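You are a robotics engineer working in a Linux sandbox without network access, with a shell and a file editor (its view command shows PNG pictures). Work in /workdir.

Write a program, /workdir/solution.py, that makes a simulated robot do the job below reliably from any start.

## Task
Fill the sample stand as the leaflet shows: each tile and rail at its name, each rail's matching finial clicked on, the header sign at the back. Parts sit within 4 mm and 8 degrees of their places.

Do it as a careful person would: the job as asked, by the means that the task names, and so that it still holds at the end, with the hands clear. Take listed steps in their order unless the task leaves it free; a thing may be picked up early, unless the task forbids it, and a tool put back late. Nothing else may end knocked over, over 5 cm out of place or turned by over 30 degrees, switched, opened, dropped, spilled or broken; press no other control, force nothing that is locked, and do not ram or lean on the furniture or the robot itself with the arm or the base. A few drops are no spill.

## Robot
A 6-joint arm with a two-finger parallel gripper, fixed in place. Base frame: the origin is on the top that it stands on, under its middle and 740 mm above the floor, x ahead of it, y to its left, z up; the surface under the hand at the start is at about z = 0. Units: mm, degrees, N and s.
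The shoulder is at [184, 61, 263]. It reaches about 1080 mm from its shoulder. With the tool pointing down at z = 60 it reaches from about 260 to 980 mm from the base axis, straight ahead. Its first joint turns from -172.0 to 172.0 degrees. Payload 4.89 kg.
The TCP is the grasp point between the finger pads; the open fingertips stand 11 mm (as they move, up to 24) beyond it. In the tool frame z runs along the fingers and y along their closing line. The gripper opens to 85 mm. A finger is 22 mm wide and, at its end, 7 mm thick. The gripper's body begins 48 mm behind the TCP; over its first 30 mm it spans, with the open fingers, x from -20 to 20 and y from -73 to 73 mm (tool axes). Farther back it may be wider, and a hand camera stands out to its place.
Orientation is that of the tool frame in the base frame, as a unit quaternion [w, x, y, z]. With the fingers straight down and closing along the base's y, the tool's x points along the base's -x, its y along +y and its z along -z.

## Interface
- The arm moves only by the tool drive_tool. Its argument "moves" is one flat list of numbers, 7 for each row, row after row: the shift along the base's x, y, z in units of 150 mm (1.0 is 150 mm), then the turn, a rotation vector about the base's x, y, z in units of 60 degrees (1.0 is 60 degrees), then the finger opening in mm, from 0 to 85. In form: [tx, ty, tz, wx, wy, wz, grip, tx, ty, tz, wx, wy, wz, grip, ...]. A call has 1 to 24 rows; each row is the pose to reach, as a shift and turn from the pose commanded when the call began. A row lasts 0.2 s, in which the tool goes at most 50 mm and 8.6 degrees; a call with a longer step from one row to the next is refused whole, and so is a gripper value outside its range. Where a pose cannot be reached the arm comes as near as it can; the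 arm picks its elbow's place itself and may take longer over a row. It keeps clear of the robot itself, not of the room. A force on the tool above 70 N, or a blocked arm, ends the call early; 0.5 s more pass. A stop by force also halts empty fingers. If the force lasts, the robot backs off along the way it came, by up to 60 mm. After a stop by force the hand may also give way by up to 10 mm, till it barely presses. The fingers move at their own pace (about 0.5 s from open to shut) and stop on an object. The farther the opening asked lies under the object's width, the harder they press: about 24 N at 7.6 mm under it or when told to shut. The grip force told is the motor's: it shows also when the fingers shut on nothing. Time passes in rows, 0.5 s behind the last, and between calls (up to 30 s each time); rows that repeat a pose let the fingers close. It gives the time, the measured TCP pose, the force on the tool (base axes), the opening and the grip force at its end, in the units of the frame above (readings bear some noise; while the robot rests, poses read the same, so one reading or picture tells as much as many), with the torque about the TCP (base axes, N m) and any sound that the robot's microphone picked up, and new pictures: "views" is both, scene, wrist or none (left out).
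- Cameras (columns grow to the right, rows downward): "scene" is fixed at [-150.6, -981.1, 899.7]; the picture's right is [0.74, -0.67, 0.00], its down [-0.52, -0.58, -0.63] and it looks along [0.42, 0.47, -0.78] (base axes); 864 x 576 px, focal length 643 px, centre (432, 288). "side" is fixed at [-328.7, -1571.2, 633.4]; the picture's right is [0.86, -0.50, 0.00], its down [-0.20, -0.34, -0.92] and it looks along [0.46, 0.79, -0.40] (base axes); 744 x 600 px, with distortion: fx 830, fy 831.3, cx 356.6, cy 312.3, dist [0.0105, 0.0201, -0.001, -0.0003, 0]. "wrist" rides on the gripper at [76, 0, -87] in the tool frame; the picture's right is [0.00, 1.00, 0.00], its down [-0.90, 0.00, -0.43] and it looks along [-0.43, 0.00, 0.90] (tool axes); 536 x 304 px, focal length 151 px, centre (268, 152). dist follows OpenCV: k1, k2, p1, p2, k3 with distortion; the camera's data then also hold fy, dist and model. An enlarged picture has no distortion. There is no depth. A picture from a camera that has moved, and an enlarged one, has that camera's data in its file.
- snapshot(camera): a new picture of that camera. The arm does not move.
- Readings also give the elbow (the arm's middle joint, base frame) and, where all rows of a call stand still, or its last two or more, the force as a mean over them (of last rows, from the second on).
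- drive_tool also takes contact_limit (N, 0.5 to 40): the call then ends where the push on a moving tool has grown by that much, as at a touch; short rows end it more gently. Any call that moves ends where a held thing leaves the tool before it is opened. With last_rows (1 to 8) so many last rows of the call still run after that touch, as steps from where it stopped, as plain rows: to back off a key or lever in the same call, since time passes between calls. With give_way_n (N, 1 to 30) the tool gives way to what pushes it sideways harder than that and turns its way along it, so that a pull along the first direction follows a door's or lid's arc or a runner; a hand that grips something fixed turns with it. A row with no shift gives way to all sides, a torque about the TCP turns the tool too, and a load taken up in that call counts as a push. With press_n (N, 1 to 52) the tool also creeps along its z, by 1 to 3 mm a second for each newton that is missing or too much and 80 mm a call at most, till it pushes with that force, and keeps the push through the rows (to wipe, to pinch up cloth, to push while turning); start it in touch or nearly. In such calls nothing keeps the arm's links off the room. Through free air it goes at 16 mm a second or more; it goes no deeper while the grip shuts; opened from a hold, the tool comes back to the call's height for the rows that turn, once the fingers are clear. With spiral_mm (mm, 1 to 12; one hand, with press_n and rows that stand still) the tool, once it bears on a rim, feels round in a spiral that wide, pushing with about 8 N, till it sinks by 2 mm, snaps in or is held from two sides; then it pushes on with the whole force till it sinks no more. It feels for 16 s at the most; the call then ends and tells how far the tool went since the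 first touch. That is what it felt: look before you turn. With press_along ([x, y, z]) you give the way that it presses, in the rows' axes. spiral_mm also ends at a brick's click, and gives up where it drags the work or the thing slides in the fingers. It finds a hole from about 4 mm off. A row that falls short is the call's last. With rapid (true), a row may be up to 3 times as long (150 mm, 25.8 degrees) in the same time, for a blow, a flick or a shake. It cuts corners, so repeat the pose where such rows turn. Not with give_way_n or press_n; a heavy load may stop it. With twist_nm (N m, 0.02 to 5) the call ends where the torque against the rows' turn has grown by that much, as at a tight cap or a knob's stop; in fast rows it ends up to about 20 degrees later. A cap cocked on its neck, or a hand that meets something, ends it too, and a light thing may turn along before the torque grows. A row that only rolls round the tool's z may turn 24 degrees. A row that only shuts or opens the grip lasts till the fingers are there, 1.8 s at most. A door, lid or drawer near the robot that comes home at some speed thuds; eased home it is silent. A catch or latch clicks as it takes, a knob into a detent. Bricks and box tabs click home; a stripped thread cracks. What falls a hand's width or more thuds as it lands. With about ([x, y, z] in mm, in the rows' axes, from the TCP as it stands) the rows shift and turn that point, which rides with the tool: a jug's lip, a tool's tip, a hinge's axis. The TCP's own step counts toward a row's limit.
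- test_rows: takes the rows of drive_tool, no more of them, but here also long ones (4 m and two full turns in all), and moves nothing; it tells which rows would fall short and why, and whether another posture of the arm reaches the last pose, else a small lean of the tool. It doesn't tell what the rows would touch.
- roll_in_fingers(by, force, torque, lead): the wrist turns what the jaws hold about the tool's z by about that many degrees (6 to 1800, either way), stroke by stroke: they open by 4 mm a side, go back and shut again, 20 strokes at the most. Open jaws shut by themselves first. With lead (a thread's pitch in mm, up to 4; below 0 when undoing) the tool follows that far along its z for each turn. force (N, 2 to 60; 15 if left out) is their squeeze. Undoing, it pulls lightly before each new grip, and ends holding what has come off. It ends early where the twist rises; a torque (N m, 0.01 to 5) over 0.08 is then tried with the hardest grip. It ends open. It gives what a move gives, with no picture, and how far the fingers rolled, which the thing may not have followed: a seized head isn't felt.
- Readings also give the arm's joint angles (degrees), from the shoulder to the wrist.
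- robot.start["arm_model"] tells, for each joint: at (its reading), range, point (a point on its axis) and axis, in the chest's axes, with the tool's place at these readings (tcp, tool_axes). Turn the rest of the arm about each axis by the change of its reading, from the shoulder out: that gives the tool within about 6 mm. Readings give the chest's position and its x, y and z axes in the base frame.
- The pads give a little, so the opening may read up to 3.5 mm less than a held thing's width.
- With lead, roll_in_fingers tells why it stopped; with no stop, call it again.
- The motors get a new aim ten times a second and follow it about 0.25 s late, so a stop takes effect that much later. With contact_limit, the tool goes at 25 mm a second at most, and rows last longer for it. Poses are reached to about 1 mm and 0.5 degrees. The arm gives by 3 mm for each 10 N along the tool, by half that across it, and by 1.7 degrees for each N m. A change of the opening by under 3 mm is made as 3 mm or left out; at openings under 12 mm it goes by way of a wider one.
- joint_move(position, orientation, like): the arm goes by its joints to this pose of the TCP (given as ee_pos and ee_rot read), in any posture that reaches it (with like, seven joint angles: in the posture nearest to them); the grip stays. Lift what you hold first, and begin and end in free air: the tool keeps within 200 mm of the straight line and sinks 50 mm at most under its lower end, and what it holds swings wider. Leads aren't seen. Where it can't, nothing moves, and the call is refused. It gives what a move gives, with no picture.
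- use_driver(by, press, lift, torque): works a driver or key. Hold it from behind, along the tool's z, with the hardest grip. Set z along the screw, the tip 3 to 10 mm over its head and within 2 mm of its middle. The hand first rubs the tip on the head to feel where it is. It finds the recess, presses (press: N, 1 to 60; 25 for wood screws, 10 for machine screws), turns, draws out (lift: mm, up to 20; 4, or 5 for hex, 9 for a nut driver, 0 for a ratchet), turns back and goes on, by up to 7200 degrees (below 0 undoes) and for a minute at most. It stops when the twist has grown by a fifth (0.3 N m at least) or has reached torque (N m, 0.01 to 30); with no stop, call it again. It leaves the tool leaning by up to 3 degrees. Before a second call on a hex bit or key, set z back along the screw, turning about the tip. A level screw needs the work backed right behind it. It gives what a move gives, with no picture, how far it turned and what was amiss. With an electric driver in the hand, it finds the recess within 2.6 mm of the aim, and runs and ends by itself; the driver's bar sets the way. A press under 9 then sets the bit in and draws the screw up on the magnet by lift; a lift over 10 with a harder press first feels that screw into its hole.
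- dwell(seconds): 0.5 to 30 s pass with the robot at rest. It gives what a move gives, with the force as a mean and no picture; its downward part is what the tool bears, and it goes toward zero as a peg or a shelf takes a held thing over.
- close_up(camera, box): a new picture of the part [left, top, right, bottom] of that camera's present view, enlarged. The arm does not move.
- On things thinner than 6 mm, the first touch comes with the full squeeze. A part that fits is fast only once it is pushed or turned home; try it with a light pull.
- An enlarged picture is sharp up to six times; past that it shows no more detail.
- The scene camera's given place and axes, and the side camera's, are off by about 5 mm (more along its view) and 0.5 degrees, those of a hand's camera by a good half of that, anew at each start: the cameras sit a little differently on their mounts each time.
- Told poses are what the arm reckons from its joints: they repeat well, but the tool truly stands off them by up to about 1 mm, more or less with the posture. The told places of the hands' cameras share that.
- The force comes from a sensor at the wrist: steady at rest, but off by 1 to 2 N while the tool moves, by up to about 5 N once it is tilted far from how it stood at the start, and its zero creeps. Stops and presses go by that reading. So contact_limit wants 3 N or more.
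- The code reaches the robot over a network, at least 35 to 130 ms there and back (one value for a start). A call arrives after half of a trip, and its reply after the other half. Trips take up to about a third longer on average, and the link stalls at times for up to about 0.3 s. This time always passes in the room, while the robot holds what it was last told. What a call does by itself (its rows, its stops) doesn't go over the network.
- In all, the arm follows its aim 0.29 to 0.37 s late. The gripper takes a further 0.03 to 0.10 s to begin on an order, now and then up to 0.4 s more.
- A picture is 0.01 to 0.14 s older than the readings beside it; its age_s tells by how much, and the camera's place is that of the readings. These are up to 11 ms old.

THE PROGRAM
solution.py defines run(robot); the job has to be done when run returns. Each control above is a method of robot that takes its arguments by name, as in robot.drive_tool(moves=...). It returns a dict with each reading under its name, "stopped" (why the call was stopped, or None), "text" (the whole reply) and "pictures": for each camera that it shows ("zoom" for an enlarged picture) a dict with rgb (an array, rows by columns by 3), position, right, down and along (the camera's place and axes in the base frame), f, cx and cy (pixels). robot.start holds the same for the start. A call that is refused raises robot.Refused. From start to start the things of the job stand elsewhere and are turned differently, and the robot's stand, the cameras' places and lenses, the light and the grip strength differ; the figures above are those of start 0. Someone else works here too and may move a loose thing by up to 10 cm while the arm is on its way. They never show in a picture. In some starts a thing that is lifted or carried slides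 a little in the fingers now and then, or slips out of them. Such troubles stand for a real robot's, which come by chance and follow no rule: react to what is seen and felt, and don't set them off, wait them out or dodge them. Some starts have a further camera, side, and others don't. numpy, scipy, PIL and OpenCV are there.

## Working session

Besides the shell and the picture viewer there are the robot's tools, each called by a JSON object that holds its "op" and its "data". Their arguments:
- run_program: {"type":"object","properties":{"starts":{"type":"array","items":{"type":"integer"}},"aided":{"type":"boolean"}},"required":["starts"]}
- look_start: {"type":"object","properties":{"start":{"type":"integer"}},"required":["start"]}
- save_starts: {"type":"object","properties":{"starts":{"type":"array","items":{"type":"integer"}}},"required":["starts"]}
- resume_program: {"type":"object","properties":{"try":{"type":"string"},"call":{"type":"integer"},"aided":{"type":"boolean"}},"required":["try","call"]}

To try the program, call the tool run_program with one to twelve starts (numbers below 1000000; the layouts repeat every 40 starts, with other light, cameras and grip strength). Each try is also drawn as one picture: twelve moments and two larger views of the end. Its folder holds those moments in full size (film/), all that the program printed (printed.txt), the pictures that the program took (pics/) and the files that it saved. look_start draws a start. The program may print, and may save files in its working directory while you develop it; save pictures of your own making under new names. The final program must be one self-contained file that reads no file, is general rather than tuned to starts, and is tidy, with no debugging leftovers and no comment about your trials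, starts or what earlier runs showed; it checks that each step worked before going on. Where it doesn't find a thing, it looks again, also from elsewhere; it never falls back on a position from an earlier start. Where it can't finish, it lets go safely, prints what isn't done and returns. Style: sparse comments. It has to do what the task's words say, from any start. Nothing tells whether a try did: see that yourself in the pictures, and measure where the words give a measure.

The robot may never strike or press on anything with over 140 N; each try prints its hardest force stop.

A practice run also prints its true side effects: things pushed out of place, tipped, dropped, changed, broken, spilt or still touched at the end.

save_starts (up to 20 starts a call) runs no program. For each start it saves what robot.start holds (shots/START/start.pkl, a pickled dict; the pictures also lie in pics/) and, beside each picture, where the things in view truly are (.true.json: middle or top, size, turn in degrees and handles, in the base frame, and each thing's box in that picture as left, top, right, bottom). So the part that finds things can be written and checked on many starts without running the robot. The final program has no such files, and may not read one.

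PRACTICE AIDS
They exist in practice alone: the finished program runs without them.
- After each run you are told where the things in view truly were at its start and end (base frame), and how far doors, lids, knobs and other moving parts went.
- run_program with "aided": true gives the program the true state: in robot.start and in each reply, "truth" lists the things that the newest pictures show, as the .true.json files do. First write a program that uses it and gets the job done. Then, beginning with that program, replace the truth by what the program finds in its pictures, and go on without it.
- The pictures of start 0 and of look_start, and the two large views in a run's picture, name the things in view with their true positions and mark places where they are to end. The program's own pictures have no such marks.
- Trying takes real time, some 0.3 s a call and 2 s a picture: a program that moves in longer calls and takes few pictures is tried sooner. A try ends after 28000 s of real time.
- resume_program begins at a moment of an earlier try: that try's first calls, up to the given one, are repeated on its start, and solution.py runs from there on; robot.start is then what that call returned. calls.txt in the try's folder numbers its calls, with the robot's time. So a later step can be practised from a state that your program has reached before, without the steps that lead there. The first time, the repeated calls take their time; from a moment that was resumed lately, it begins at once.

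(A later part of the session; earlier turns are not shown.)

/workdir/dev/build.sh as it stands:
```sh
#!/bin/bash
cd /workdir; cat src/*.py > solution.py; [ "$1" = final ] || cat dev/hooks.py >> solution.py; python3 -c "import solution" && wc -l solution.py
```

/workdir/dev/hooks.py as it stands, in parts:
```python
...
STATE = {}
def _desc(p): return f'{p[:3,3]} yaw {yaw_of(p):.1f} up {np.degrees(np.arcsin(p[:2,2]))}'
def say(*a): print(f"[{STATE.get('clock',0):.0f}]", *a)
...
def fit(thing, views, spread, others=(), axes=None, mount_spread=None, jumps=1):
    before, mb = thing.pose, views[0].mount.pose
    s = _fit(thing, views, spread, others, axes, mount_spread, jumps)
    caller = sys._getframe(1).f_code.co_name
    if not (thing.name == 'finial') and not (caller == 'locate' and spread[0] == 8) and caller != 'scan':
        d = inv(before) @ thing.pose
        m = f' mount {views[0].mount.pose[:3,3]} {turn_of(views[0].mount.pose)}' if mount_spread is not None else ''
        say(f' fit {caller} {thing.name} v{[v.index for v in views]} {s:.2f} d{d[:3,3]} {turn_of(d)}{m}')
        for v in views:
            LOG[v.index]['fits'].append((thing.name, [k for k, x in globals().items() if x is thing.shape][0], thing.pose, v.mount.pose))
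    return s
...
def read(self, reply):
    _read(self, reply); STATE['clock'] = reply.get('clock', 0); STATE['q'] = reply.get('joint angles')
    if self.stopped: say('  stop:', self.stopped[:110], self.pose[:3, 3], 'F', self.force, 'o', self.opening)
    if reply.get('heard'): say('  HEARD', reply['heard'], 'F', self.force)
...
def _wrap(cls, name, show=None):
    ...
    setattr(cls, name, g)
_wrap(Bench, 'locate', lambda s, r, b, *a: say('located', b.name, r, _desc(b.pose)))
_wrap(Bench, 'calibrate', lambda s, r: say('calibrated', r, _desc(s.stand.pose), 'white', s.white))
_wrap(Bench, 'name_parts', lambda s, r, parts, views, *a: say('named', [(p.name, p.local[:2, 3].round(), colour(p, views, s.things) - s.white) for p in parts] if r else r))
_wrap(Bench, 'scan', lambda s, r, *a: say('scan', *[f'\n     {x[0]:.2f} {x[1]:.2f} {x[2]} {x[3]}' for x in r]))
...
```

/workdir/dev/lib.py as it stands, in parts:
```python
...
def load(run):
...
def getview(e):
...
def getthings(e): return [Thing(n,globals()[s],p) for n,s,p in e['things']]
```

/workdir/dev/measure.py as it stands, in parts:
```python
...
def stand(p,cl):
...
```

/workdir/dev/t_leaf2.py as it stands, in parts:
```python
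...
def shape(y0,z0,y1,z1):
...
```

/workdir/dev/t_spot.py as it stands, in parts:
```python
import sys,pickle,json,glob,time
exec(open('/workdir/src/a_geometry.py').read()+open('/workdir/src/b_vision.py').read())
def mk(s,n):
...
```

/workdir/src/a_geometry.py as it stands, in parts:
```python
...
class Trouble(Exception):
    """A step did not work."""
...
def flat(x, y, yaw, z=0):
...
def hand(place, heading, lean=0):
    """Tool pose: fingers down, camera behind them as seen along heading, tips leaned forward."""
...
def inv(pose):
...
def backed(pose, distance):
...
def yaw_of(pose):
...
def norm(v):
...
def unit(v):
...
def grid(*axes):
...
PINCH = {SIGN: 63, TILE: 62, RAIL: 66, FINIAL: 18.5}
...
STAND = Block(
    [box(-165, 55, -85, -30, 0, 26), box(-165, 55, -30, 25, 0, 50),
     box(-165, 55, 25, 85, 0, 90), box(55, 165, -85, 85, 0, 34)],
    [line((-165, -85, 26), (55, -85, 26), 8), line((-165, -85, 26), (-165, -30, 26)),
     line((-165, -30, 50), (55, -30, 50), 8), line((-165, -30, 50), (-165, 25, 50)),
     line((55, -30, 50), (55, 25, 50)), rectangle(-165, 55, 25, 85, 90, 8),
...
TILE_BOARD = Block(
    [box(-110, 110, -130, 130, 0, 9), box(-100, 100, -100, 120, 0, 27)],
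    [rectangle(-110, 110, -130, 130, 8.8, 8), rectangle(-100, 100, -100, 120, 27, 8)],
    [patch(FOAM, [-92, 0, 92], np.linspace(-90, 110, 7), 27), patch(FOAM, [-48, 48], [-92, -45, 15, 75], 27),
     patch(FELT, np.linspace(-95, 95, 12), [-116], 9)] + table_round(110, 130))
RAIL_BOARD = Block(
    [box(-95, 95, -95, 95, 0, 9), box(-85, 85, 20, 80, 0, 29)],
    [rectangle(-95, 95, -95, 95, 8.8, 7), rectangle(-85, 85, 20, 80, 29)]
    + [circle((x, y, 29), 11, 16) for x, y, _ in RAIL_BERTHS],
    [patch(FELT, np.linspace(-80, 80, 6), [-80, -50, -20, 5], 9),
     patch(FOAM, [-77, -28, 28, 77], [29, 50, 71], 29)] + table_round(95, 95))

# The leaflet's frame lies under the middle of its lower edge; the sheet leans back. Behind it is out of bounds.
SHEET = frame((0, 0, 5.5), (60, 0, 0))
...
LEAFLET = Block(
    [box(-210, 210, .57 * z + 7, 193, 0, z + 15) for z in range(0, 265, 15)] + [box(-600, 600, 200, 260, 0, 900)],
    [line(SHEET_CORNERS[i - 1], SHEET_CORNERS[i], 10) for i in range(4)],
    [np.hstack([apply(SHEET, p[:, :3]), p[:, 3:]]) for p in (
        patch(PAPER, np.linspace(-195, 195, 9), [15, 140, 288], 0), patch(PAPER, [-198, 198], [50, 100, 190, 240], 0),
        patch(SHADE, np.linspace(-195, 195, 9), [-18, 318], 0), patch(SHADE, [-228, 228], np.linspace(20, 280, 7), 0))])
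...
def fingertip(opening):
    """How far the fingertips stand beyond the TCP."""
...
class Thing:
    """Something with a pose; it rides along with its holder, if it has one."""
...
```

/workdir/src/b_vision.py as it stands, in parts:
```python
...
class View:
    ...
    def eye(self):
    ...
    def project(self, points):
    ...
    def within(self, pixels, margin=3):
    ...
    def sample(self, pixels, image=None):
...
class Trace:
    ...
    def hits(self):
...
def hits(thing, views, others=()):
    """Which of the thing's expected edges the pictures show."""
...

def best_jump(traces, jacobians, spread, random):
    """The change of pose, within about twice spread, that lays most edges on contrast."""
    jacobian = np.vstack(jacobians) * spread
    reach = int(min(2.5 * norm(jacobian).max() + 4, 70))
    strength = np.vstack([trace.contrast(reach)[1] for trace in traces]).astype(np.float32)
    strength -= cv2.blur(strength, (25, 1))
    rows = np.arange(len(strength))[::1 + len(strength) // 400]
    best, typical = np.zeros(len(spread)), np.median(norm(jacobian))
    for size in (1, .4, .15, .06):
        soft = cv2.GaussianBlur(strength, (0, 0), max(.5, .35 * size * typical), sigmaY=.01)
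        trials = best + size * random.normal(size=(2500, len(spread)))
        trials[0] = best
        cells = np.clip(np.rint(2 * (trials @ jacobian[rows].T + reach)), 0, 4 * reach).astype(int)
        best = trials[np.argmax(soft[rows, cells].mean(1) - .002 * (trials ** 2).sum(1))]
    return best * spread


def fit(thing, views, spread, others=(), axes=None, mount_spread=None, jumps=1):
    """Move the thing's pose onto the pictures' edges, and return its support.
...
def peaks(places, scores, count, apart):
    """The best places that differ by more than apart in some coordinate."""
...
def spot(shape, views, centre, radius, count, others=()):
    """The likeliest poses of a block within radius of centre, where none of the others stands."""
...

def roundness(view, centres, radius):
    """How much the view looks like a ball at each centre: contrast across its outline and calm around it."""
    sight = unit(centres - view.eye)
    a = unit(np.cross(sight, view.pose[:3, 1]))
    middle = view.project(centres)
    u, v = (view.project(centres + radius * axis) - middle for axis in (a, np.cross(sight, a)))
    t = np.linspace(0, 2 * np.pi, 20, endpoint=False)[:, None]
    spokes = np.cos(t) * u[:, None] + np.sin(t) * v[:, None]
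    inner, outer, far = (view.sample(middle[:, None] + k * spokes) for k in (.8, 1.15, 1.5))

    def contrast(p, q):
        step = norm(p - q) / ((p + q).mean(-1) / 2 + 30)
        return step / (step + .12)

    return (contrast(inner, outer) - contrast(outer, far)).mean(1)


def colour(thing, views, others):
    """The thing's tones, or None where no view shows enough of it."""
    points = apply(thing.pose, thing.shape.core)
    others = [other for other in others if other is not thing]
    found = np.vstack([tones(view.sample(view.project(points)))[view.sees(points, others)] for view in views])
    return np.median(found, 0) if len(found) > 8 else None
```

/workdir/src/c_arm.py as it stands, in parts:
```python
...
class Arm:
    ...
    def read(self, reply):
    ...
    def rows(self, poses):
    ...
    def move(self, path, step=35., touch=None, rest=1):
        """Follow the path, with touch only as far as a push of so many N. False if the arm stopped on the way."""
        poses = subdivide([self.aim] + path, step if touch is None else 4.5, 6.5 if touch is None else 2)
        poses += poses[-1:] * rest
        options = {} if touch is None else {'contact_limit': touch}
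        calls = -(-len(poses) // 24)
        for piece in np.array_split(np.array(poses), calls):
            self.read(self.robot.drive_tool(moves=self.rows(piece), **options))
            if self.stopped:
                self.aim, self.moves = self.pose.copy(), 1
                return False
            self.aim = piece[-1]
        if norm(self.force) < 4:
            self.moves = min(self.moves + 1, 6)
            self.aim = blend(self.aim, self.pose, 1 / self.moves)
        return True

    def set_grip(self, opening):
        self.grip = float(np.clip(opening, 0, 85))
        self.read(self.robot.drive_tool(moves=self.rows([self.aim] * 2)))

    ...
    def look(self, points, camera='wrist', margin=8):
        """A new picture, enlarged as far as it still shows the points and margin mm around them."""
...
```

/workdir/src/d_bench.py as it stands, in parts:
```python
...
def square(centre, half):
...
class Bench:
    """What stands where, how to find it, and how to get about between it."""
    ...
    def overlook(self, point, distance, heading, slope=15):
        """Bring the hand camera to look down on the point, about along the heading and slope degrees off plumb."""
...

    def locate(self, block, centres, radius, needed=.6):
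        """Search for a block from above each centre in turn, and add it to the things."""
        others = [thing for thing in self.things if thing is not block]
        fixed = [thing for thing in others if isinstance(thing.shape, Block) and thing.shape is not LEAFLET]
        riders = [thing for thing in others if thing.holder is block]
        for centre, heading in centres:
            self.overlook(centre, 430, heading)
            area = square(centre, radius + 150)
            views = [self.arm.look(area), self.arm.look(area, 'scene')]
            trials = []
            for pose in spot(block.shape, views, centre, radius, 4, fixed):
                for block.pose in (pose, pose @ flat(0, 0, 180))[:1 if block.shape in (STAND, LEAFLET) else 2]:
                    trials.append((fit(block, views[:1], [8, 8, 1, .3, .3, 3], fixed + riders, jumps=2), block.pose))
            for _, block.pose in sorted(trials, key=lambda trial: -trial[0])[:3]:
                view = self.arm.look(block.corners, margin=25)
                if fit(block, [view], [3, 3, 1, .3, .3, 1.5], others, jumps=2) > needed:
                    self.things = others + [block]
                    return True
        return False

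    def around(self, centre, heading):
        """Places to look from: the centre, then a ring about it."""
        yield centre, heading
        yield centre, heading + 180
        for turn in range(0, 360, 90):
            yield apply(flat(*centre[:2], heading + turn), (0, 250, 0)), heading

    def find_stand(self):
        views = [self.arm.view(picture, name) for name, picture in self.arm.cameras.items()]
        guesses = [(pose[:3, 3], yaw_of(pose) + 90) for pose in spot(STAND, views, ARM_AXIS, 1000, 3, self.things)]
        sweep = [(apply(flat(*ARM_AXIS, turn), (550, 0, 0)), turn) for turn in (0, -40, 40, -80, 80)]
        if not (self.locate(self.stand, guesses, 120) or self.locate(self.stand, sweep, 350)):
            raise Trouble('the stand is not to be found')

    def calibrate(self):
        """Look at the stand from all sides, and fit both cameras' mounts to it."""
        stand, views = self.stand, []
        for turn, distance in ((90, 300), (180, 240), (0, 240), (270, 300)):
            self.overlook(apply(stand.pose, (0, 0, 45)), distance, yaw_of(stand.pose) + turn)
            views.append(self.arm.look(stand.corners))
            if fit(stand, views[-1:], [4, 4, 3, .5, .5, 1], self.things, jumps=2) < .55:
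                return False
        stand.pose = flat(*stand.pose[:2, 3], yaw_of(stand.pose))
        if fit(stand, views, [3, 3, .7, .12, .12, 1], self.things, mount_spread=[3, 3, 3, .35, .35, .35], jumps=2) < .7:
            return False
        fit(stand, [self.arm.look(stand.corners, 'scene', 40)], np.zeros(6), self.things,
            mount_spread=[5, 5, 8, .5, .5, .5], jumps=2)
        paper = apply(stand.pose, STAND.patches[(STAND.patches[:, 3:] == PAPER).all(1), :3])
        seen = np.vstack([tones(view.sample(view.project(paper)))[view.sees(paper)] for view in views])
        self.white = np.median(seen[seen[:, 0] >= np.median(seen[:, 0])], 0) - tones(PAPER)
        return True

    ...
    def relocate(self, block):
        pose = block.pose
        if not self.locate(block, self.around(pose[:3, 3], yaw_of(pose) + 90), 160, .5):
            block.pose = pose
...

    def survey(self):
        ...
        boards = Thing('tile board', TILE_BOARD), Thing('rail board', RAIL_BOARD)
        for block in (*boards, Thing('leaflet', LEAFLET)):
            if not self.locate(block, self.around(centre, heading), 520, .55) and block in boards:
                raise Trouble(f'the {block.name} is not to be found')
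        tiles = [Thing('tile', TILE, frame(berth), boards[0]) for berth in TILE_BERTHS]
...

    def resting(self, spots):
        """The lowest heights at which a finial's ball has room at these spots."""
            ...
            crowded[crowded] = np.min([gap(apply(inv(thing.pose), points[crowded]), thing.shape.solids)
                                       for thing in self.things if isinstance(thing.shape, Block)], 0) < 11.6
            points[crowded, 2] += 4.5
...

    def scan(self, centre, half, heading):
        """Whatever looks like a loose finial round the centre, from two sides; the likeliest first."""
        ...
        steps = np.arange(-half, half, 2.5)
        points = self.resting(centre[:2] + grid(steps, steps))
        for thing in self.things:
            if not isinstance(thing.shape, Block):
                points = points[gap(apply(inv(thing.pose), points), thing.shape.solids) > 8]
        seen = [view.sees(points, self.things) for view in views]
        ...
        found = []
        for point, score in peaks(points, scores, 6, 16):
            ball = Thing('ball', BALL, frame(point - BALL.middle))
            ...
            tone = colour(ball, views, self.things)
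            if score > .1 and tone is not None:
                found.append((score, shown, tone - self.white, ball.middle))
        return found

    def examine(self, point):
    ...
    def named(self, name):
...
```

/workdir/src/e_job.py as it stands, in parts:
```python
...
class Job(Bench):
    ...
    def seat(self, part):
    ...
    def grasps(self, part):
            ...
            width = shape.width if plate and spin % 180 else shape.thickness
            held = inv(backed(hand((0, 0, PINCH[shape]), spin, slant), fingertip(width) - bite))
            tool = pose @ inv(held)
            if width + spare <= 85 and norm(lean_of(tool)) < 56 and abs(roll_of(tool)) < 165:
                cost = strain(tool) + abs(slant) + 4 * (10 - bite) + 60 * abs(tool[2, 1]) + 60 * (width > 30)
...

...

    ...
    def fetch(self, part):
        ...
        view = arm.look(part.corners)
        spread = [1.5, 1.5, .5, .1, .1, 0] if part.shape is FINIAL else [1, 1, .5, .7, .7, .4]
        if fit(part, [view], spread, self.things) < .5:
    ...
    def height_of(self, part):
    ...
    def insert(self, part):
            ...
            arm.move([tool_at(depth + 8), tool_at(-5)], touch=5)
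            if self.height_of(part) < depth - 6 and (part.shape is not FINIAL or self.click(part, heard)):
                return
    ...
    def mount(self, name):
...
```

View /tmp/o.png

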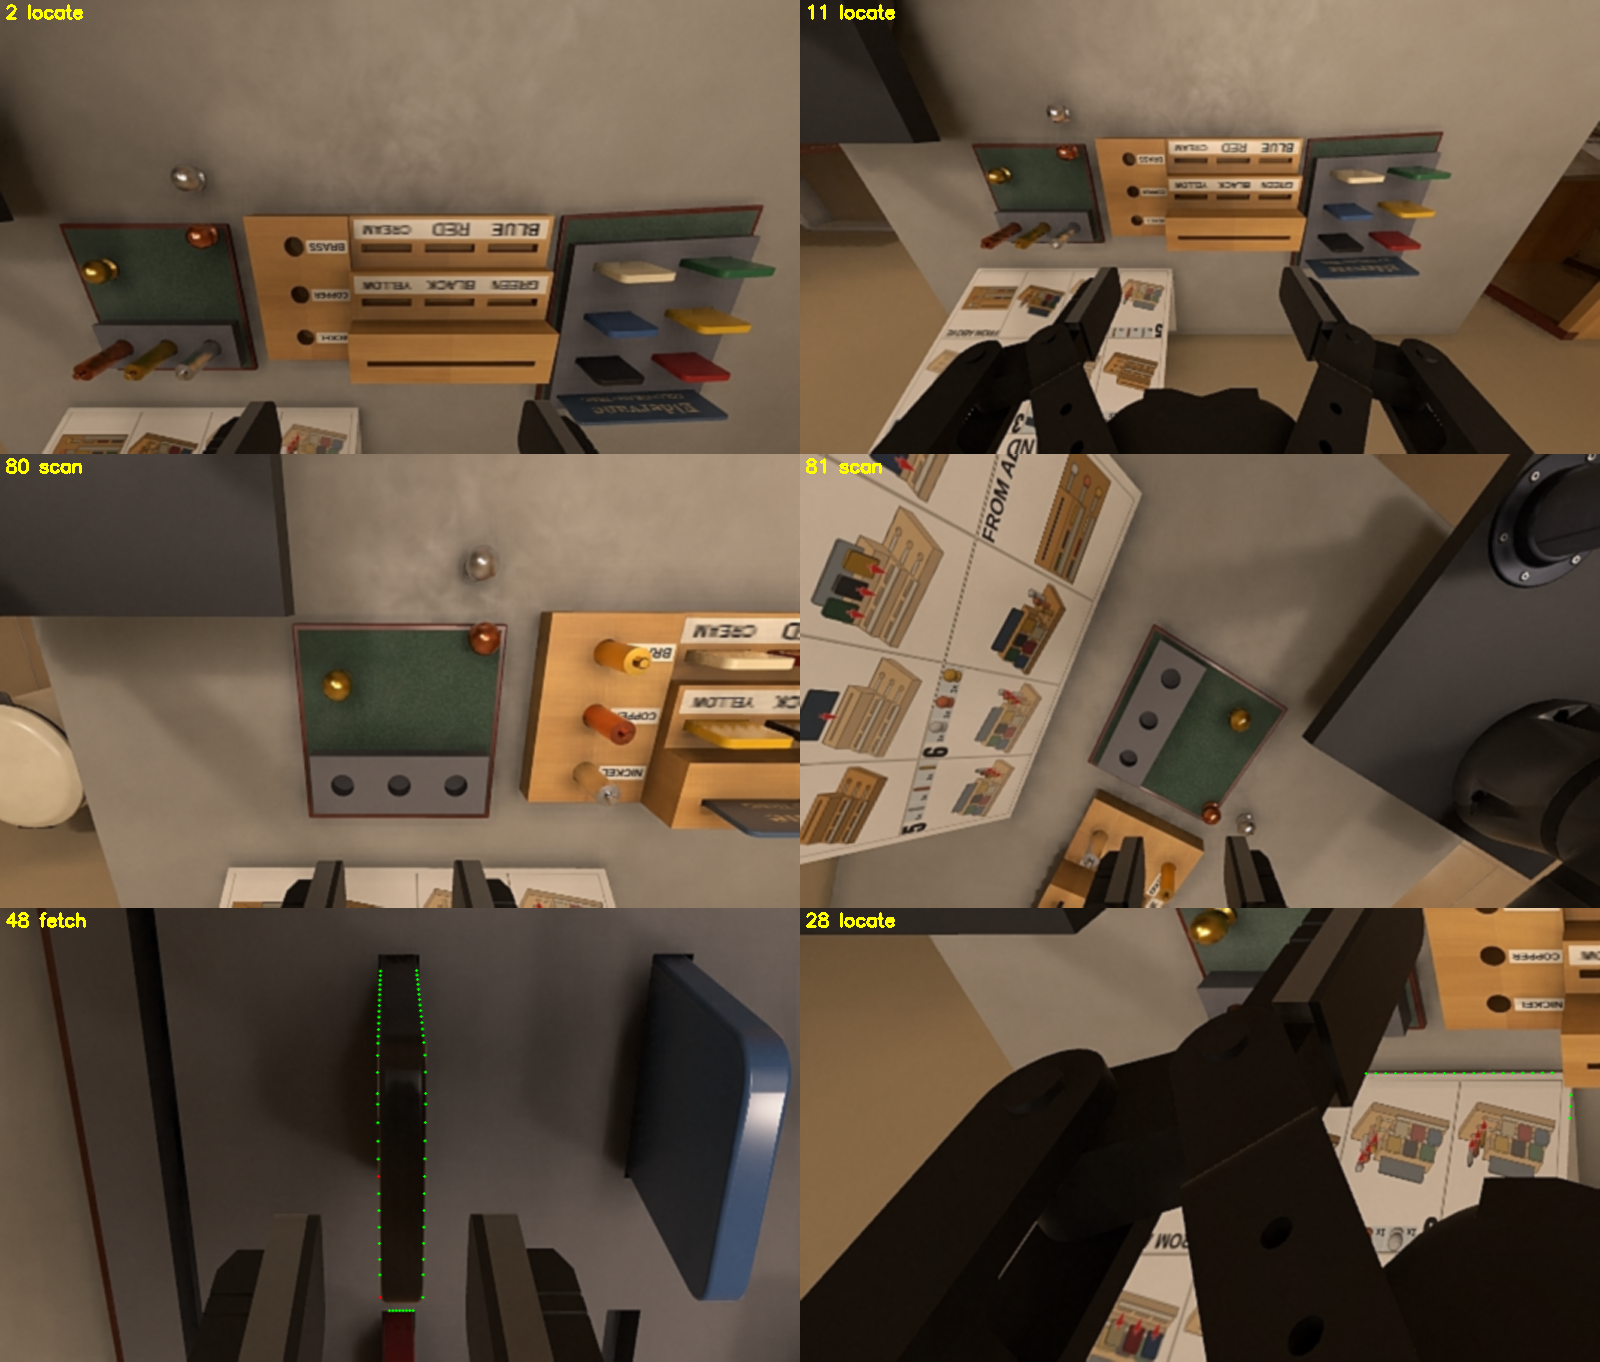

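```bash
cd /workdir; python3 - <<'EOF'
s=open('src/b_vision.py').read()
a=s.index('def roundness('); b=s.index('def colour(')
s=s[:a]+'''def roundness(view, centres, radius):
    """How much the view looks like a metal ball at each centre: an outline, calm around it, a glint within."""
    sight = unit(centres - view.eye)
    a = unit(np.cross(sight, view.pose[:3, 1]))
    middle = view.project(centres)
    u, v = (view.project(centres + radius * axis) - middle for axis in (a, np.cross(sight, a)))
    t = np.linspace(0, 2 * np.pi, 20, endpoint=False)[:, None]
    spokes = np.cos(t) * u[:, None] + np.sin(t) * v[:, None]
    inner, outer, far = (view.sample(middle[:, None] + k * spokes) for k in (.8, 1.15, 1.5))

    def contrast(p, q, half=.12):
        step = norm(p - q) / ((p + q).mean(-1) / 2 + 30)
        return step / (step + half)

    size = int(np.median(norm(u))) | 1
    around = cv2.dilate(cv2.erode(view.rgb, np.ones((size, 1))), np.ones((size, 1)))
    around = np.maximum(around, cv2.dilate(cv2.erode(view.rgb, np.ones((1, size))), np.ones((1, size))))
    glint = cv2.dilate(contrast(view.rgb, around, .8), np.ones((size, size)))
    return (contrast(inner, outer) - contrast(outer, far)).mean(1) + .4 * view.sample(middle, cv2.merge([glint] * 3))[:, 0]


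'''+s[b:]
open('src/b_vision.py','w').write(s)

s=open('src/d_bench.py').read()
a=s.index('    def locate('); b=s.index('    def around(')
s=s[:a]+'''    def confirm(self, block, views, centre, radius):
        """Whether the views show the block near the centre; if so it joins the things."""
        others = [thing for thing in self.things if thing is not block]
        near = [thing for thing in others if isinstance(thing.shape, Block) or thing.holder is block]
        taken = [thing for thing in others if isinstance(thing.shape, Block) and thing.shape is not LEAFLET]
        turns = (0, 180) if block.shape in (TILE_BOARD, RAIL_BOARD) else (0,)
        trials = []
        for pose, turn, view in itertools.product(spot(block.shape, views, centre, radius, 4, taken), turns, views):
            block.pose = pose @ flat(0, 0, turn)
            fit(block, [view], [8, 8, 1, .3, .3, 3], near, jumps=2)
            trials.append((coverage(block, view, near), view.mount.name, block.pose))
        for _, camera, block.pose in sorted(trials, key=lambda trial: -trial[0])[:4]:
            view = self.arm.look(block.corners, camera, 25)
            fit(block, [view], [3, 3, 1, .3, .3, 1.5], others, jumps=2)
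            if coverage(block, view, others) > .6:
                self.things = others + [block]
                return True
        return False

    def locate(self, blocks, places, radius):
        """Search for the blocks from above each place in turn. Gives those that were not found."""
        for centre, heading in places:
            self.overlook(centre, 430, heading)
            views = [self.arm.look(square(centre, radius + 150), camera) for camera in self.arm.cameras]
            blocks = [block for block in blocks if not self.confirm(block, views, centre, radius)]
            if not blocks:
                break
        return blocks

'''+s[b:]
s=s.replace('''        if not (self.locate(self.stand, guesses, 120) or self.locate(self.stand, sweep, 350)):
            raise Trouble('the stand is not to be found')
''','''        if self.locate([self.stand], guesses, 120) and self.locate([self.stand], sweep, 350):
            raise Trouble('the stand is not to be found')
        self.aim_scene()

    def aim_scene(self):
        """Calibrate the scene camera on the stand."""
        view = self.arm.look(self.stand.corners, 'scene', 60)
        view.mount.pose, former = np.eye(4), view.mount.pose
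        if fit(self.stand, [view], np.zeros(6), self.things, mount_spread=[5, 5, 8, .5, .5, .5], jumps=2) < .5:
            view.mount.pose = former
''')
s=s.replace('''        fit(stand, [self.arm.look(stand.corners, 'scene', 40)], np.zeros(6), self.things,
            mount_spread=[5, 5, 8, .5, .5, .5], jumps=2)
''','''        self.aim_scene()
''')
s=s.replace("if not self.locate(block, self.around(pose[:3, 3], yaw_of(pose) + 90), 160, .5):","if self.locate([block], self.around(pose[:3, 3], yaw_of(pose) + 90), 160):")
s=s.replace('''        for block in (*boards, Thing('leaflet', LEAFLET)):
            if not self.locate(block, self.around(centre, heading), 520, .55) and block in boards:
''','''        for block in self.locate([*boards, Thing('leaflet', LEAFLET)], self.around(centre, heading), 520):
            if block in boards:
''')
s=s.replace('''        points = self.resting(centre[:2] + grid(steps, steps))
        for thing in self.things:
            if not isinstance(thing.shape, Block):
''','''        points = self.resting(centre[:2] + grid(steps, steps))
        for thing in self.things:
            if thing.shape not in HOLDERS:
''')
s=s.replace("for thing in self.things if isinstance(thing.shape, Block)], 0) < 11.6","for thing in self.things if thing.shape in HOLDERS], 0) < 11.6")
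s=s.replace("peaks(points, scores, 6, 16)","peaks(points, scores, 12, 16)")
s=s.replace('''            if score > .1 and tone is not None:
                found.append((score, shown, tone - self.white, ball.middle))
        return found
''','''            if score + shown > .6 and tone is not None:
                found.append((score, shown, tone - self.white, ball.middle))
        return sorted(found, key=lambda item: -item[0] - item[1] / 2)
''')
open('src/d_bench.py','w').write(s)

s=open('src/b_vision.py').read()
s=s.replace('''def best_jump(''','''def coverage(block, view, others):
    """Like support, but low where little of the block is in view."""
    shown = hits(block, [view], others)
    return shown.sum() / max(len(shown), .4 * len(block.shape.lines))


def best_jump(''')
open('src/b_vision.py','w').write(s)
s=open('src/a_geometry.py').read()
s=s.replace("# The leaflet's frame","HOLDERS = STAND, TILE_BOARD, RAIL_BOARD\n\n# The leaflet's frame")
open('src/a_geometry.py','w').write(s)

s=open('src/c_arm.py').read()
s=s.replace("self.aim, self.moves = self.pose.copy(), 1\n                return False","self.aim, self.moves = self.pose.copy(), 0\n                return False")
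s=s.replace('''    def set_grip(''','''    def feel(self, down):
        """From a touch on a rim, feel round for the opening and sink into it."""
        self.read(self.robot.drive_tool(moves=self.rows([self.aim] * 2), press_n=8, spiral_mm=3,
                                        press_along=[float(value) for value in down]))
        self.aim, self.moves = self.pose.copy(), 0

    def set_grip(''')
open('src/c_arm.py','w').write(s)

s=open('src/e_job.py').read()
s=s.replace('''            held = inv(backed(hand((0, 0, PINCH[shape]), spin, slant), fingertip(width) - bite))
            tool = pose @ inv(held)
            if width + spare <= 85 and norm''','''            if width + spare > 85:
                continue
            held = inv(backed(hand((0, 0, PINCH[shape]), spin, slant), fingertip(width) - bite))
            tool = pose @ inv(held)
            if norm''')
s=s.replace('''            if self.height_of(part) < depth - 6 and''','''            if depth - 6 < self.height_of(part) < depth + 2 and self.load:
                arm.feel(-self.seat(part)[:3, 2])
            if self.height_of(part) < depth - 6 and''')
s=s.replace("else [1, 1, .5, .7, .7, .4]","else [.6, 1, .3, .7, .3, .4]")
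open('src/e_job.py','w').write(s)

s=open('dev/hooks.py').read()
s=s.replace("caller == 'locate' and","caller == 'confirm' and")
s=s.replace("_wrap(Bench, 'locate', lambda s, r, b, *a: say('located', b.name, r, _desc(b.pose)))","_wrap(Bench, 'confirm', lambda s, r, b, *a: say('located', b.name, r, _desc(b.pose)))\n_wrap(Arm, 'feel', lambda s, r, d: say('FEEL', s.pose[:3, 3], s.force, STATE['text']))")
s=s.replace("STATE['q'] = ","STATE['text'] = ' | '.join(l for l in reply.get('text','').splitlines() if l.split(':')[0] not in ('clock','ee_pos','ee_rot','force','moment','opening','finger_force','joint angles','elbow','chest position','chest axes'))[:400]; STATE['truth'] = reply.get('truth') or STATE.get('truth'); STATE['q'] = ")
s=s.replace("(p.name, p.local[:2, 3].round(), colour(p, views, s.things) - s.white)","f'{p.name} {p.local[:2, 3].round()} {colour(p, views, s.things) - s.white}'")
open('dev/hooks.py','w').write(s)
EOF
cat > dev/t_scan.py <<'EOF'
exec(open('/workdir/dev/lib.py').read())
L=load(sys.argv[1])
idx=[i for i,e in enumerate(L) if e['who']=='scan']
for i in idx[::2][:int(sys.argv[2])]:
    b=Bench.__new__(Bench); b.things=getthings(L[i]); b.white=np.array([-.06,.19,.15]); V=iter([getview(L[i]),getview(L[i+1])])
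    b.overlook=lambda *a:None
    class A: look=staticmethod(lambda *a:next(V))
    b.arm=A; t=time.time()
    for x in b.scan(b.named('rail board').pose[:3,3],260,0): print(f'     {x[0]:.2f} {x[1]:.2f} {x[2]} {x[3]}')
    print(time.time()-t)
EOF
python3 dev/t_scan.py 9 3
```

```text
     0.51 0.81 [2.52 1.23 0.93] [ 301.35 -235.62   26.43]
     0.43 0.68 [2.83 0.19 0.19] [ 297.03 -178.33   15.49]
     0.45 0.54 [2.57 0.62 1.63] [ 174.37 -274.78   23.98]
     0.29 0.58 [3.1  0.09 0.12] [ 487.14 -229.38   39.03]
     0.29 0.51 [3.06 0.15 0.2 ] [ 442.85 -249.64   44.03]
     0.38 0.30 [ 2.44  0.03 -0.04] [ 283.17 -368.12   43.2 ]
     0.32 0.40 [3.22 0.06 0.1 ] [ 470.38 -225.92   49.78]
     0.28 0.47 [3.   0.14 0.15] [ 439.68 -353.58   42.51]
     0.37 0.28 [ 2.4   0.03 -0.04] [ 175.76 -368.65   43.16]
     0.37 0.28 [ 2.44  0.02 -0.04] [ 228.79 -367.88   43.89]
     0.27 0.45 [2.57 0.21 0.24] [ 284.71 -233.27   24.41]
     0.28 0.40 [2.96 0.16 0.17] [ 442.56 -302.15   44.87]
2.2945613861083984
     0.39 0.74 [2.77 0.17 0.18] [ 296.84 -177.85   14.19]
     0.35 0.58 [3.13 0.06 0.1 ] [ 470.15 -226.24   49.51]
     0.31 0.58 [3.12 0.06 0.1 ] [ 486.98 -226.56   38.72]
     0.38 0.29 [ 2.38  0.03 -0.04] [ 283.2  -368.08   43.01]
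     0.37 0.27 [ 2.36  0.02 -0.03] [ 175.62 -368.44   43.46]
     0.29 0.41 [2.98 0.16 0.2 ] [ 442.88 -249.72   43.93]
     0.35 0.28 [ 2.38  0.02 -0.04] [ 229.68 -368.33   43.02]
     0.25 0.46 [2.87 0.17 0.21] [ 441.02 -301.91   46.91]
     0.25 0.43 [2.95 0.11 0.14] [ 424.95 -351.46   50.22]
     0.29 0.35 [2.87 0.15 0.18] [ 441.15 -352.95   45.28]
     0.26 0.39 [2.96 0.38 0.54] [ 424.63 -256.76   47.21]
2.1428914070129395
     0.40 0.68 [2.78 0.19 0.19] [ 297.17 -178.37   15.51]
     0.30 0.57 [2.86 0.15 0.17] [ 441.21 -301.68   47.19]
     0.32 0.54 [3.12 0.06 0.1 ] [ 470.45 -226.49   49.82]
     0.29 0.52 [3.11 0.06 0.1 ] [ 487.06 -226.83   39.05]
     0.29 0.47 [2.99 0.16 0.19] [ 444.88 -249.41   42.22]
     0.38 0.29 [ 2.38  0.04 -0.04] [ 283.1  -368.18   43.16]
     0.37 0.30 [ 2.35  0.03 -0.04] [ 175.96 -368.79   43.5 ]
     0.37 0.29 [ 2.39  0.03 -0.04] [ 228.87 -368.05   44.19]
     0.30 0.37 [2.91 0.12 0.14] [ 442.93 -350.76   42.27]
     0.26 0.46 [2.77 0.08 0.09] [ 280.19 -180.79   15.55]
2.346118927001953
```

```bash
cd /workdir; dev/build.sh
```

```text
1330 solution.py
```

{"op": "run_program", "data": {"starts": [40,41,54,65,74,75], "aided": true}}

```text
start 40: the program ran to its end; ended at 634 s after 562 calls; force stops 0; side effects: none; picture: runs/010_start40/film.png
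truly, at the start (base frame, mm): sample stand middle [317.0, -470.0, 45.0], turned -89.0 degrees; blue enamel tile middle [305.0, -223.0, 47.0], turned -90.0 degrees; red enamel tile middle [365.0, -127.0, 47.0], turned -90.0 degrees; cream enamel tile middle [245.0, -223.0, 47.0], turned -90.0 degrees; green enamel tile middle [245.0, -127.0, 47.0], turned -90.0 degrees; black enamel tile middle [365.0, -223.0, 47.0], turned -90.0 degrees; yellow enamel tile middle [305.0, -127.0, 47.0], turned -90.0 degrees; header sign middle [420.0, -175.0, 49.0], turned -90.0 degrees; brass rail sample middle [366.0, -777.0, 56.0], turned -92.0 degrees; copper rail sample middle [364.0, -832.0, 56.0], turned -92.0 degrees; nickel rail sample middle [368.0, -722.0, 56.0], turned -92.0 degrees; brass finial middle [254.0, -909.0, 16.0], turned -146.0 degrees; copper finial middle [178.0, -768.0, 16.0], turned -18.0 degrees; nickel finial middle [235.0, -782.0, 25.0], turned 20.0 degrees; tile board middle [320.0, -175.0, 14.0], turned -90.0 degrees
truly, at the end (base frame, mm): sample stand middle [317.0, -470.0, 45.0], turned -89.0 degrees; blue enamel tile middle [264.0, -345.0, 46.0], turned -89.0 degrees; red enamel tile middle [266.0, -416.0, 46.0], turned -89.0 degrees; cream enamel tile middle [266.0, -486.0, 46.0], turned -89.0 degrees; green enamel tile middle [319.0, -344.0, 70.0], turned -89.0 degrees; black enamel tile middle [320.0, -415.0, 70.0], turned -88.0 degrees; yellow enamel tile middle [321.0, -485.0, 70.0], turned -89.0 degrees; header sign middle [376.0, -414.0, 112.0], turned -89.0 degrees; brass rail sample middle [265.0, -585.0, 55.0], turned -104.0 degrees; copper rail sample middle [319.0, -584.0, 55.0], turned -88.0 degrees; nickel rail sample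 middle [373.0, -583.0, 55.0], turned -91.0 degrees; brass finial middle [254.0, -909.0, 16.0], turned -146.0 degrees; copper finial middle [319.0, -584.0, 106.0], turned -1.0 degrees; nickel finial middle [373.0, -583.0, 106.0], turned 34.0 degrees; rail board middle [316.0, -775.0, 15.0], turned -92.0 degrees; stand leaflet middle [544.0, -713.0, 133.0], turned -88.0 degrees
brass finial: there is no way to take it
brass finial: there is no way to take it
brass finial: there is no way to take it
brass finial: there is no way to take it
Not done: the brass finial is not in its place
[621] END real 418 cpu 117

start 41: the program ran to its end; ended at 501 s after 329 calls; force stops 0; side effects: none; picture: runs/010_start41/film.png
truly, at the start (base frame, mm): sample stand middle [520.0, -300.0, 45.0], turned -180.0 degrees; blue enamel tile middle [777.0, -305.0, 47.0], turned 180.0 degrees; red enamel tile middle [873.0, -365.0, 47.0], turned 180.0 degrees; cream enamel tile middle [777.0, -245.0, 47.0], turned 180.0 degrees; green enamel tile middle [873.0, -245.0, 47.0], turned 180.0 degrees; black enamel tile middle [777.0, -365.0, 47.0], turned 180.0 degrees; yellow enamel tile middle [873.0, -305.0, 47.0], turned 180.0 degrees; header sign middle [825.0, -420.0, 49.0], turned 180.0 degrees; brass rail sample middle [230.0, -370.0, 56.0], turned -180.0 degrees; copper rail sample middle [175.0, -370.0, 56.0], turned -180.0 degrees; nickel rail sample middle [285.0, -370.0, 56.0], turned -180.0 degrees; brass finial middle [190.0, -174.0, 16.0], turned -1.0 degrees; copper finial middle [322.0, -175.0, 16.0], turned -79.0 degrees; nickel finial middle [234.0, -231.0, 25.0], turned 24.0 degrees; rail board middle [230.0, -320.0, 15.0], turned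 180.0 degrees; stand leaflet middle [275.0, -547.0, 133.0], turned -175.0 degrees
truly, at the end (base frame, mm): sample stand middle [518.0, -300.0, 45.0], turned -180.0 degrees; blue enamel tile middle [643.0, -249.0, 46.0], turned -180.0 degrees; red enamel tile middle [573.0, -249.0, 46.0], turned 180.0 degrees; cream enamel tile middle [503.0, -249.0, 46.0], turned 180.0 degrees; green enamel tile middle [643.0, -304.0, 70.0], turned 180.0 degrees; black enamel tile middle [573.0, -304.0, 70.0], turned -180.0 degrees; yellow enamel tile middle [503.0, -304.0, 70.0], turned 180.0 degrees; header sign middle [573.0, -359.0, 112.0], turned -180.0 degrees; brass rail sample middle [402.0, -246.0, 55.0], turned -150.0 degrees; copper rail sample middle [403.0, -300.0, 55.0], turned -149.0 degrees; nickel rail sample middle [403.0, -354.0, 55.0], turned -164.0 degrees; brass finial middle [402.0, -246.0, 106.0], turned -31.0 degrees; copper finial middle [403.0, -300.0, 106.0], turned -78.0 degrees; nickel finial middle [403.0, -354.0, 106.0], turned 40.0 degrees; rail board middle [230.0, -320.0, 15.0], turned 180.0 degrees; tile board middle [825.0, -320.0, 14.0], turned -180.0 degrees
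[501] END real 328 cpu 84

start 54: the program ran to its end; ended at 600 s after 462 calls; force stops 0; side effects: none; picture: runs/010_start54/film.png
truly, at the start (base frame, mm): sample stand middle [520.0, -300.0, 45.0], turned 180.0 degrees; blue enamel tile middle [769.0, -322.0, 47.0], turned -178.0 degrees; red enamel tile middle [867.0, -380.0, 47.0], turned -178.0 degrees; cream enamel tile middle [768.0, -262.0, 47.0], turned -178.0 degrees; green enamel tile middle [864.0, -260.0, 47.0], turned -178.0 degrees; black enamel tile middle [771.0, -382.0, 47.0], turned -178.0 degrees; yellow enamel tile middle [865.0, -320.0, 47.0], turned -178.0 degrees; header sign middle [821.0, -436.0, 49.0], turned -178.0 degrees; brass rail sample middle [230.0, -370.0, 56.0], turned -180.0 degrees; copper rail sample middle [175.0, -370.0, 56.0], turned -180.0 degrees; nickel rail sample middle [285.0, -370.0, 56.0], turned -180.0 degrees; brass finial middle [32.0, -387.0, 16.0], turned -166.0 degrees; copper finial middle [339.0, -287.0, 18.0], turned 80.0 degrees; nickel finial middle [294.0, -145.0, 16.0], turned 120.0 degrees
truly, at the end (base frame, mm): sample stand middle [520.0, -300.0, 45.0], turned -180.0 degrees; blue enamel tile middle [645.0, -249.0, 46.0], turned -180.0 degrees; red enamel tile middle [575.0, -250.0, 46.0], turned -180.0 degrees; cream enamel tile middle [505.0, -249.0, 46.0], turned -180.0 degrees; green enamel tile middle [645.0, -304.0, 70.0], turned 180.0 degrees; black enamel tile middle [575.0, -304.0, 70.0], turned 180.0 degrees; yellow enamel tile middle [505.0, -304.0, 70.0], turned -180.0 degrees; header sign middle [575.0, -358.0, 112.0], turned -180.0 degrees; brass rail sample middle [405.0, -246.0, 55.0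], turned -150.0 degrees; copper rail sample middle [405.0, -300.0, 55.0], turned -150.0 degrees; nickel rail sample middle [405.0, -354.0, 55.0], turned -162.0 degrees; brass finial middle [32.0, -387.0, 16.0], turned -166.0 degrees; copper finial middle [339.0, -287.0, 18.0], turned 80.0 degrees; nickel finial middle [405.0, -354.0, 106.0], turned 120.0 degrees; rail board middle [230.0, -320.0, 15.0], turned -180.0 degrees; stand leaflet middle [289.0, -554.0, 133.0], turned 174.0 degrees
nickel finial: there is no way to take it
copper finial: the fingers did not get hold of it
copper finial: the fingers did not get hold of it
copper finial: the fingers did not get hold of it
copper finial: the fingers did not get hold of it
Not done: the copper finial is not in its place
[600] END real 396 cpu 129

start 65: the program ran to its end; ended at 371 s after 244 calls; force stops 0; side effects: none; picture: runs/010_start65/film.png
truly, at the start (base frame, mm): sample stand middle [528.0, -311.0, 45.0], turned -180.0 degrees; blue enamel tile middle [777.0, -305.0, 47.0], turned 180.0 degrees; red enamel tile middle [873.0, -365.0, 47.0], turned 180.0 degrees; cream enamel tile middle [777.0, -245.0, 47.0], turned 180.0 degrees; green enamel tile middle [873.0, -245.0, 47.0], turned 180.0 degrees; black enamel tile middle [777.0, -365.0, 47.0], turned 180.0 degrees; yellow enamel tile middle [873.0, -305.0, 47.0], turned 180.0 degrees; header sign middle [825.0, -420.0, 49.0], turned 180.0 degrees; brass rail sample middle [230.0, -370.0, 56.0], turned 180.0 degrees; copper rail sample middle [175.0, -370.0, 56.0], turned 180.0 degrees; nickel rail sample middle [285.0, -370.0, 56.0], turned 180.0 degrees; brass finial middle [143.0, -292.0, 25.0], turned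 162.0 degrees; copper finial middle [314.0, -146.0, 13.0], turned -175.0 degrees; nickel finial middle [340.0, -101.0, 16.0], turned -157.0 degrees
truly, at the end (base frame, mm): sample stand middle [528.0, -311.0, 45.0], turned -180.0 degrees; blue enamel tile middle [653.0, -260.0, 46.0], turned -180.0 degrees; red enamel tile middle [583.0, -260.0, 46.0], turned -180.0 degrees; cream enamel tile middle [513.0, -260.0, 46.0], turned -180.0 degrees; green enamel tile middle [654.0, -314.0, 70.0], turned -180.0 degrees; black enamel tile middle [583.0, -314.0, 70.0], turned -180.0 degrees; yellow enamel tile middle [513.0, -315.0, 70.0], turned -180.0 degrees; header sign middle [584.0, -370.0, 112.0], turned -180.0 degrees; brass rail sample middle [335.0, -315.0, 34.0], turned -116.0 degrees; copper rail sample middle [413.0, -312.0, 55.0], turned -150.0 degrees; nickel rail sample middle [413.0, -365.0, 55.0], turned -165.0 degrees; brass finial middle [143.0, -292.0, 25.0], turned 162.0 degrees; copper finial middle [314.0, -146.0, 13.0], turned -175.0 degrees; nickel finial middle [340.0, -101.0, 16.0], turned -157.0 degrees; rail board middle [230.0, -320.0, 15.0], turned 180.0 degrees; stand leaflet middle [222.0, -569.0, 133.0], turned 178.0 degrees
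brass rail: the arm stopped on its way: stopped in row 8: the held thing left the tool; the commanded pose is now the measured one
Not done: the arm stopped on its way: stopped in row 8: the held thing left the tool; the commanded pose is now the measured one
[371] END real 260 cpu 68

start 74: the program ran to its end; ended at 522 s after 305 calls; force stops 0; side effects: none; picture: runs/010_start74/film.png
truly, at the start (base frame, mm): sample stand middle [521.0, -212.0, 45.0], turned -180.0 degrees; blue enamel tile middle [777.0, -205.0, 47.0], turned 180.0 degrees; red enamel tile middle [873.0, -265.0, 47.0], turned 180.0 degrees; cream enamel tile middle [777.0, -145.0, 47.0], turned 180.0 degrees; green enamel tile middle [873.0, -145.0, 47.0], turned 180.0 degrees; black enamel tile middle [777.0, -265.0, 47.0], turned 180.0 degrees; yellow enamel tile middle [873.0, -205.0, 47.0], turned 180.0 degrees; header sign middle [825.0, -320.0, 49.0], turned 180.0 degrees; brass rail sample middle [217.0, -264.0, 56.0], turned 177.0 degrees; copper rail sample middle [162.0, -261.0, 56.0], turned 177.0 degrees; nickel rail sample middle [272.0, -267.0, 56.0], turned 177.0 degrees; brass finial middle [167.0, -166.0, 25.0], turned -3.0 degrees; copper finial middle [365.0, 5.0, 16.0], turned 134.0 degrees; nickel finial middle [209.0, -165.0, 25.0], turned 172.0 degrees; rail board middle [219.0, -214.0, 15.0], turned 177.0 degrees
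truly, at the end (base frame, mm): sample stand middle [520.0, -213.0, 45.0], turned -179.0 degrees; blue enamel tile middle [644.0, -160.0, 46.0], turned -178.0 degrees; red enamel tile middle [575.0, -161.0, 46.0], turned -179.0 degrees; cream enamel tile middle [504.0, -162.0, 46.0], turned 180.0 degrees; green enamel tile middle [645.0, -215.0, 70.0], turned -179.0 degrees; black enamel tile middle [575.0, -216.0, 70.0], turned -179.0 degrees; yellow enamel tile middle [505.0, -217.0, 70.0], turned -179.0 degrees; header sign middle [576.0, -272.0, 112.0], turned -179.0 degrees; brass rail sample middle [405.0, -161.0, 55.0], turned -149.0 degrees; copper rail sample middle [405.0, -215.0, 55.0], turned -134.0 degrees; nickel rail sample middle [405.0, -268.0, 55.0], turned -165.0 degrees; brass finial middle [167.0, -166.0, 25.0], turned -3.0 degrees; copper finial middle [365.0, 5.0, 16.0], turned 134.0 degrees; nickel finial middle [405.0, -268.0, 106.0], turned 143.0 degrees; rail board middle [219.0, -214.0, 15.0], turned 177.0 degrees; stand leaflet middle [214.0, -456.0, 133.0], turned -175.0 degrees
copper finial: the copper finial is not to be found
copper finial: the copper finial is not to be found
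copper finial: the copper finial is not to be found
copper finial: the copper finial is not to be found
Not done: the copper finial is not in its place
[522] END real 344 cpu 81

start 75: the program ran to its end; ended at 459 s after 339 calls; force stops 0; side effects: none; picture: runs/010_start75/film.png
truly, at the start (base frame, mm): sample stand middle [314.0, 418.0, 45.0], turned -93.0 degrees; blue enamel tile middle [305.0, 677.0, 47.0], turned -90.0 degrees; red enamel tile middle [365.0, 773.0, 47.0], turned -90.0 degrees; cream enamel tile middle [245.0, 677.0, 47.0], turned -90.0 degrees; green enamel tile middle [245.0, 773.0, 47.0], turned -90.0 degrees; black enamel tile middle [365.0, 677.0, 47.0], turned -90.0 degrees; yellow enamel tile middle [305.0, 773.0, 47.0], turned -90.0 degrees; header sign middle [420.0, 725.0, 49.0], turned -90.0 degrees; brass rail sample middle [391.0, 131.0, 56.0], turned -83.0 degrees; copper rail sample middle [398.0, 77.0, 56.0], turned -83.0 degrees; nickel rail sample middle [384.0, 186.0, 56.0], turned -83.0 degrees; brass finial middle [367.0, -57.0, 16.0], turned 17.0 degrees; copper finial middle [290.0, 174.0, 25.0], turned 97.0 degrees; nickel finial middle [98.0, 186.0, 16.0], turned 163.0 degrees; stand leaflet middle [575.0, 150.0, 133.0], turned -90.0 degrees; rail board middle [342.0, 125.0, 15.0], turned -83.0 degrees
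truly, at the end (base frame, mm): sample stand middle [314.0, 418.0, 45.0], turned -93.0 degrees; blue enamel tile middle [269.0, 546.0, 46.0], turned -93.0 degrees; red enamel tile middle [265.0, 476.0, 46.0], turned -93.0 degrees; cream enamel tile middle [262.0, 405.0, 46.0], turned -92.0 degrees; green enamel tile middle [324.0, 543.0, 70.0], turned -93.0 degrees; black enamel tile middle [320.0, 473.0, 70.0], turned -94.0 degrees; yellow enamel tile middle [317.0, 403.0, 70.0], turned -92.0 degrees; header sign middle [377.0, 471.0, 112.0], turned -93.0 degrees; brass rail sample middle [254.0, 306.0, 55.0], turned -33.0 degrees; copper rail sample middle [308.0, 303.0, 55.0], turned -49.0 degrees; nickel rail sample middle [362.0, 300.0, 55.0], turned -63.0 degrees; brass finial middle [254.0, 306.0, 106.0], turned 89.0 degrees; copper finial middle [308.0, 303.0, 106.0], turned 107.0 degrees; nickel finial middle [362.0, 300.0, 106.0], turned 146.0 degrees; tile board middle [320.0, 725.0, 14.0], turned -90.0 degrees; rail board middle [342.0, 125.0, 15.0], turned -83.0 degrees
[459] END real 323 cpu 83
```

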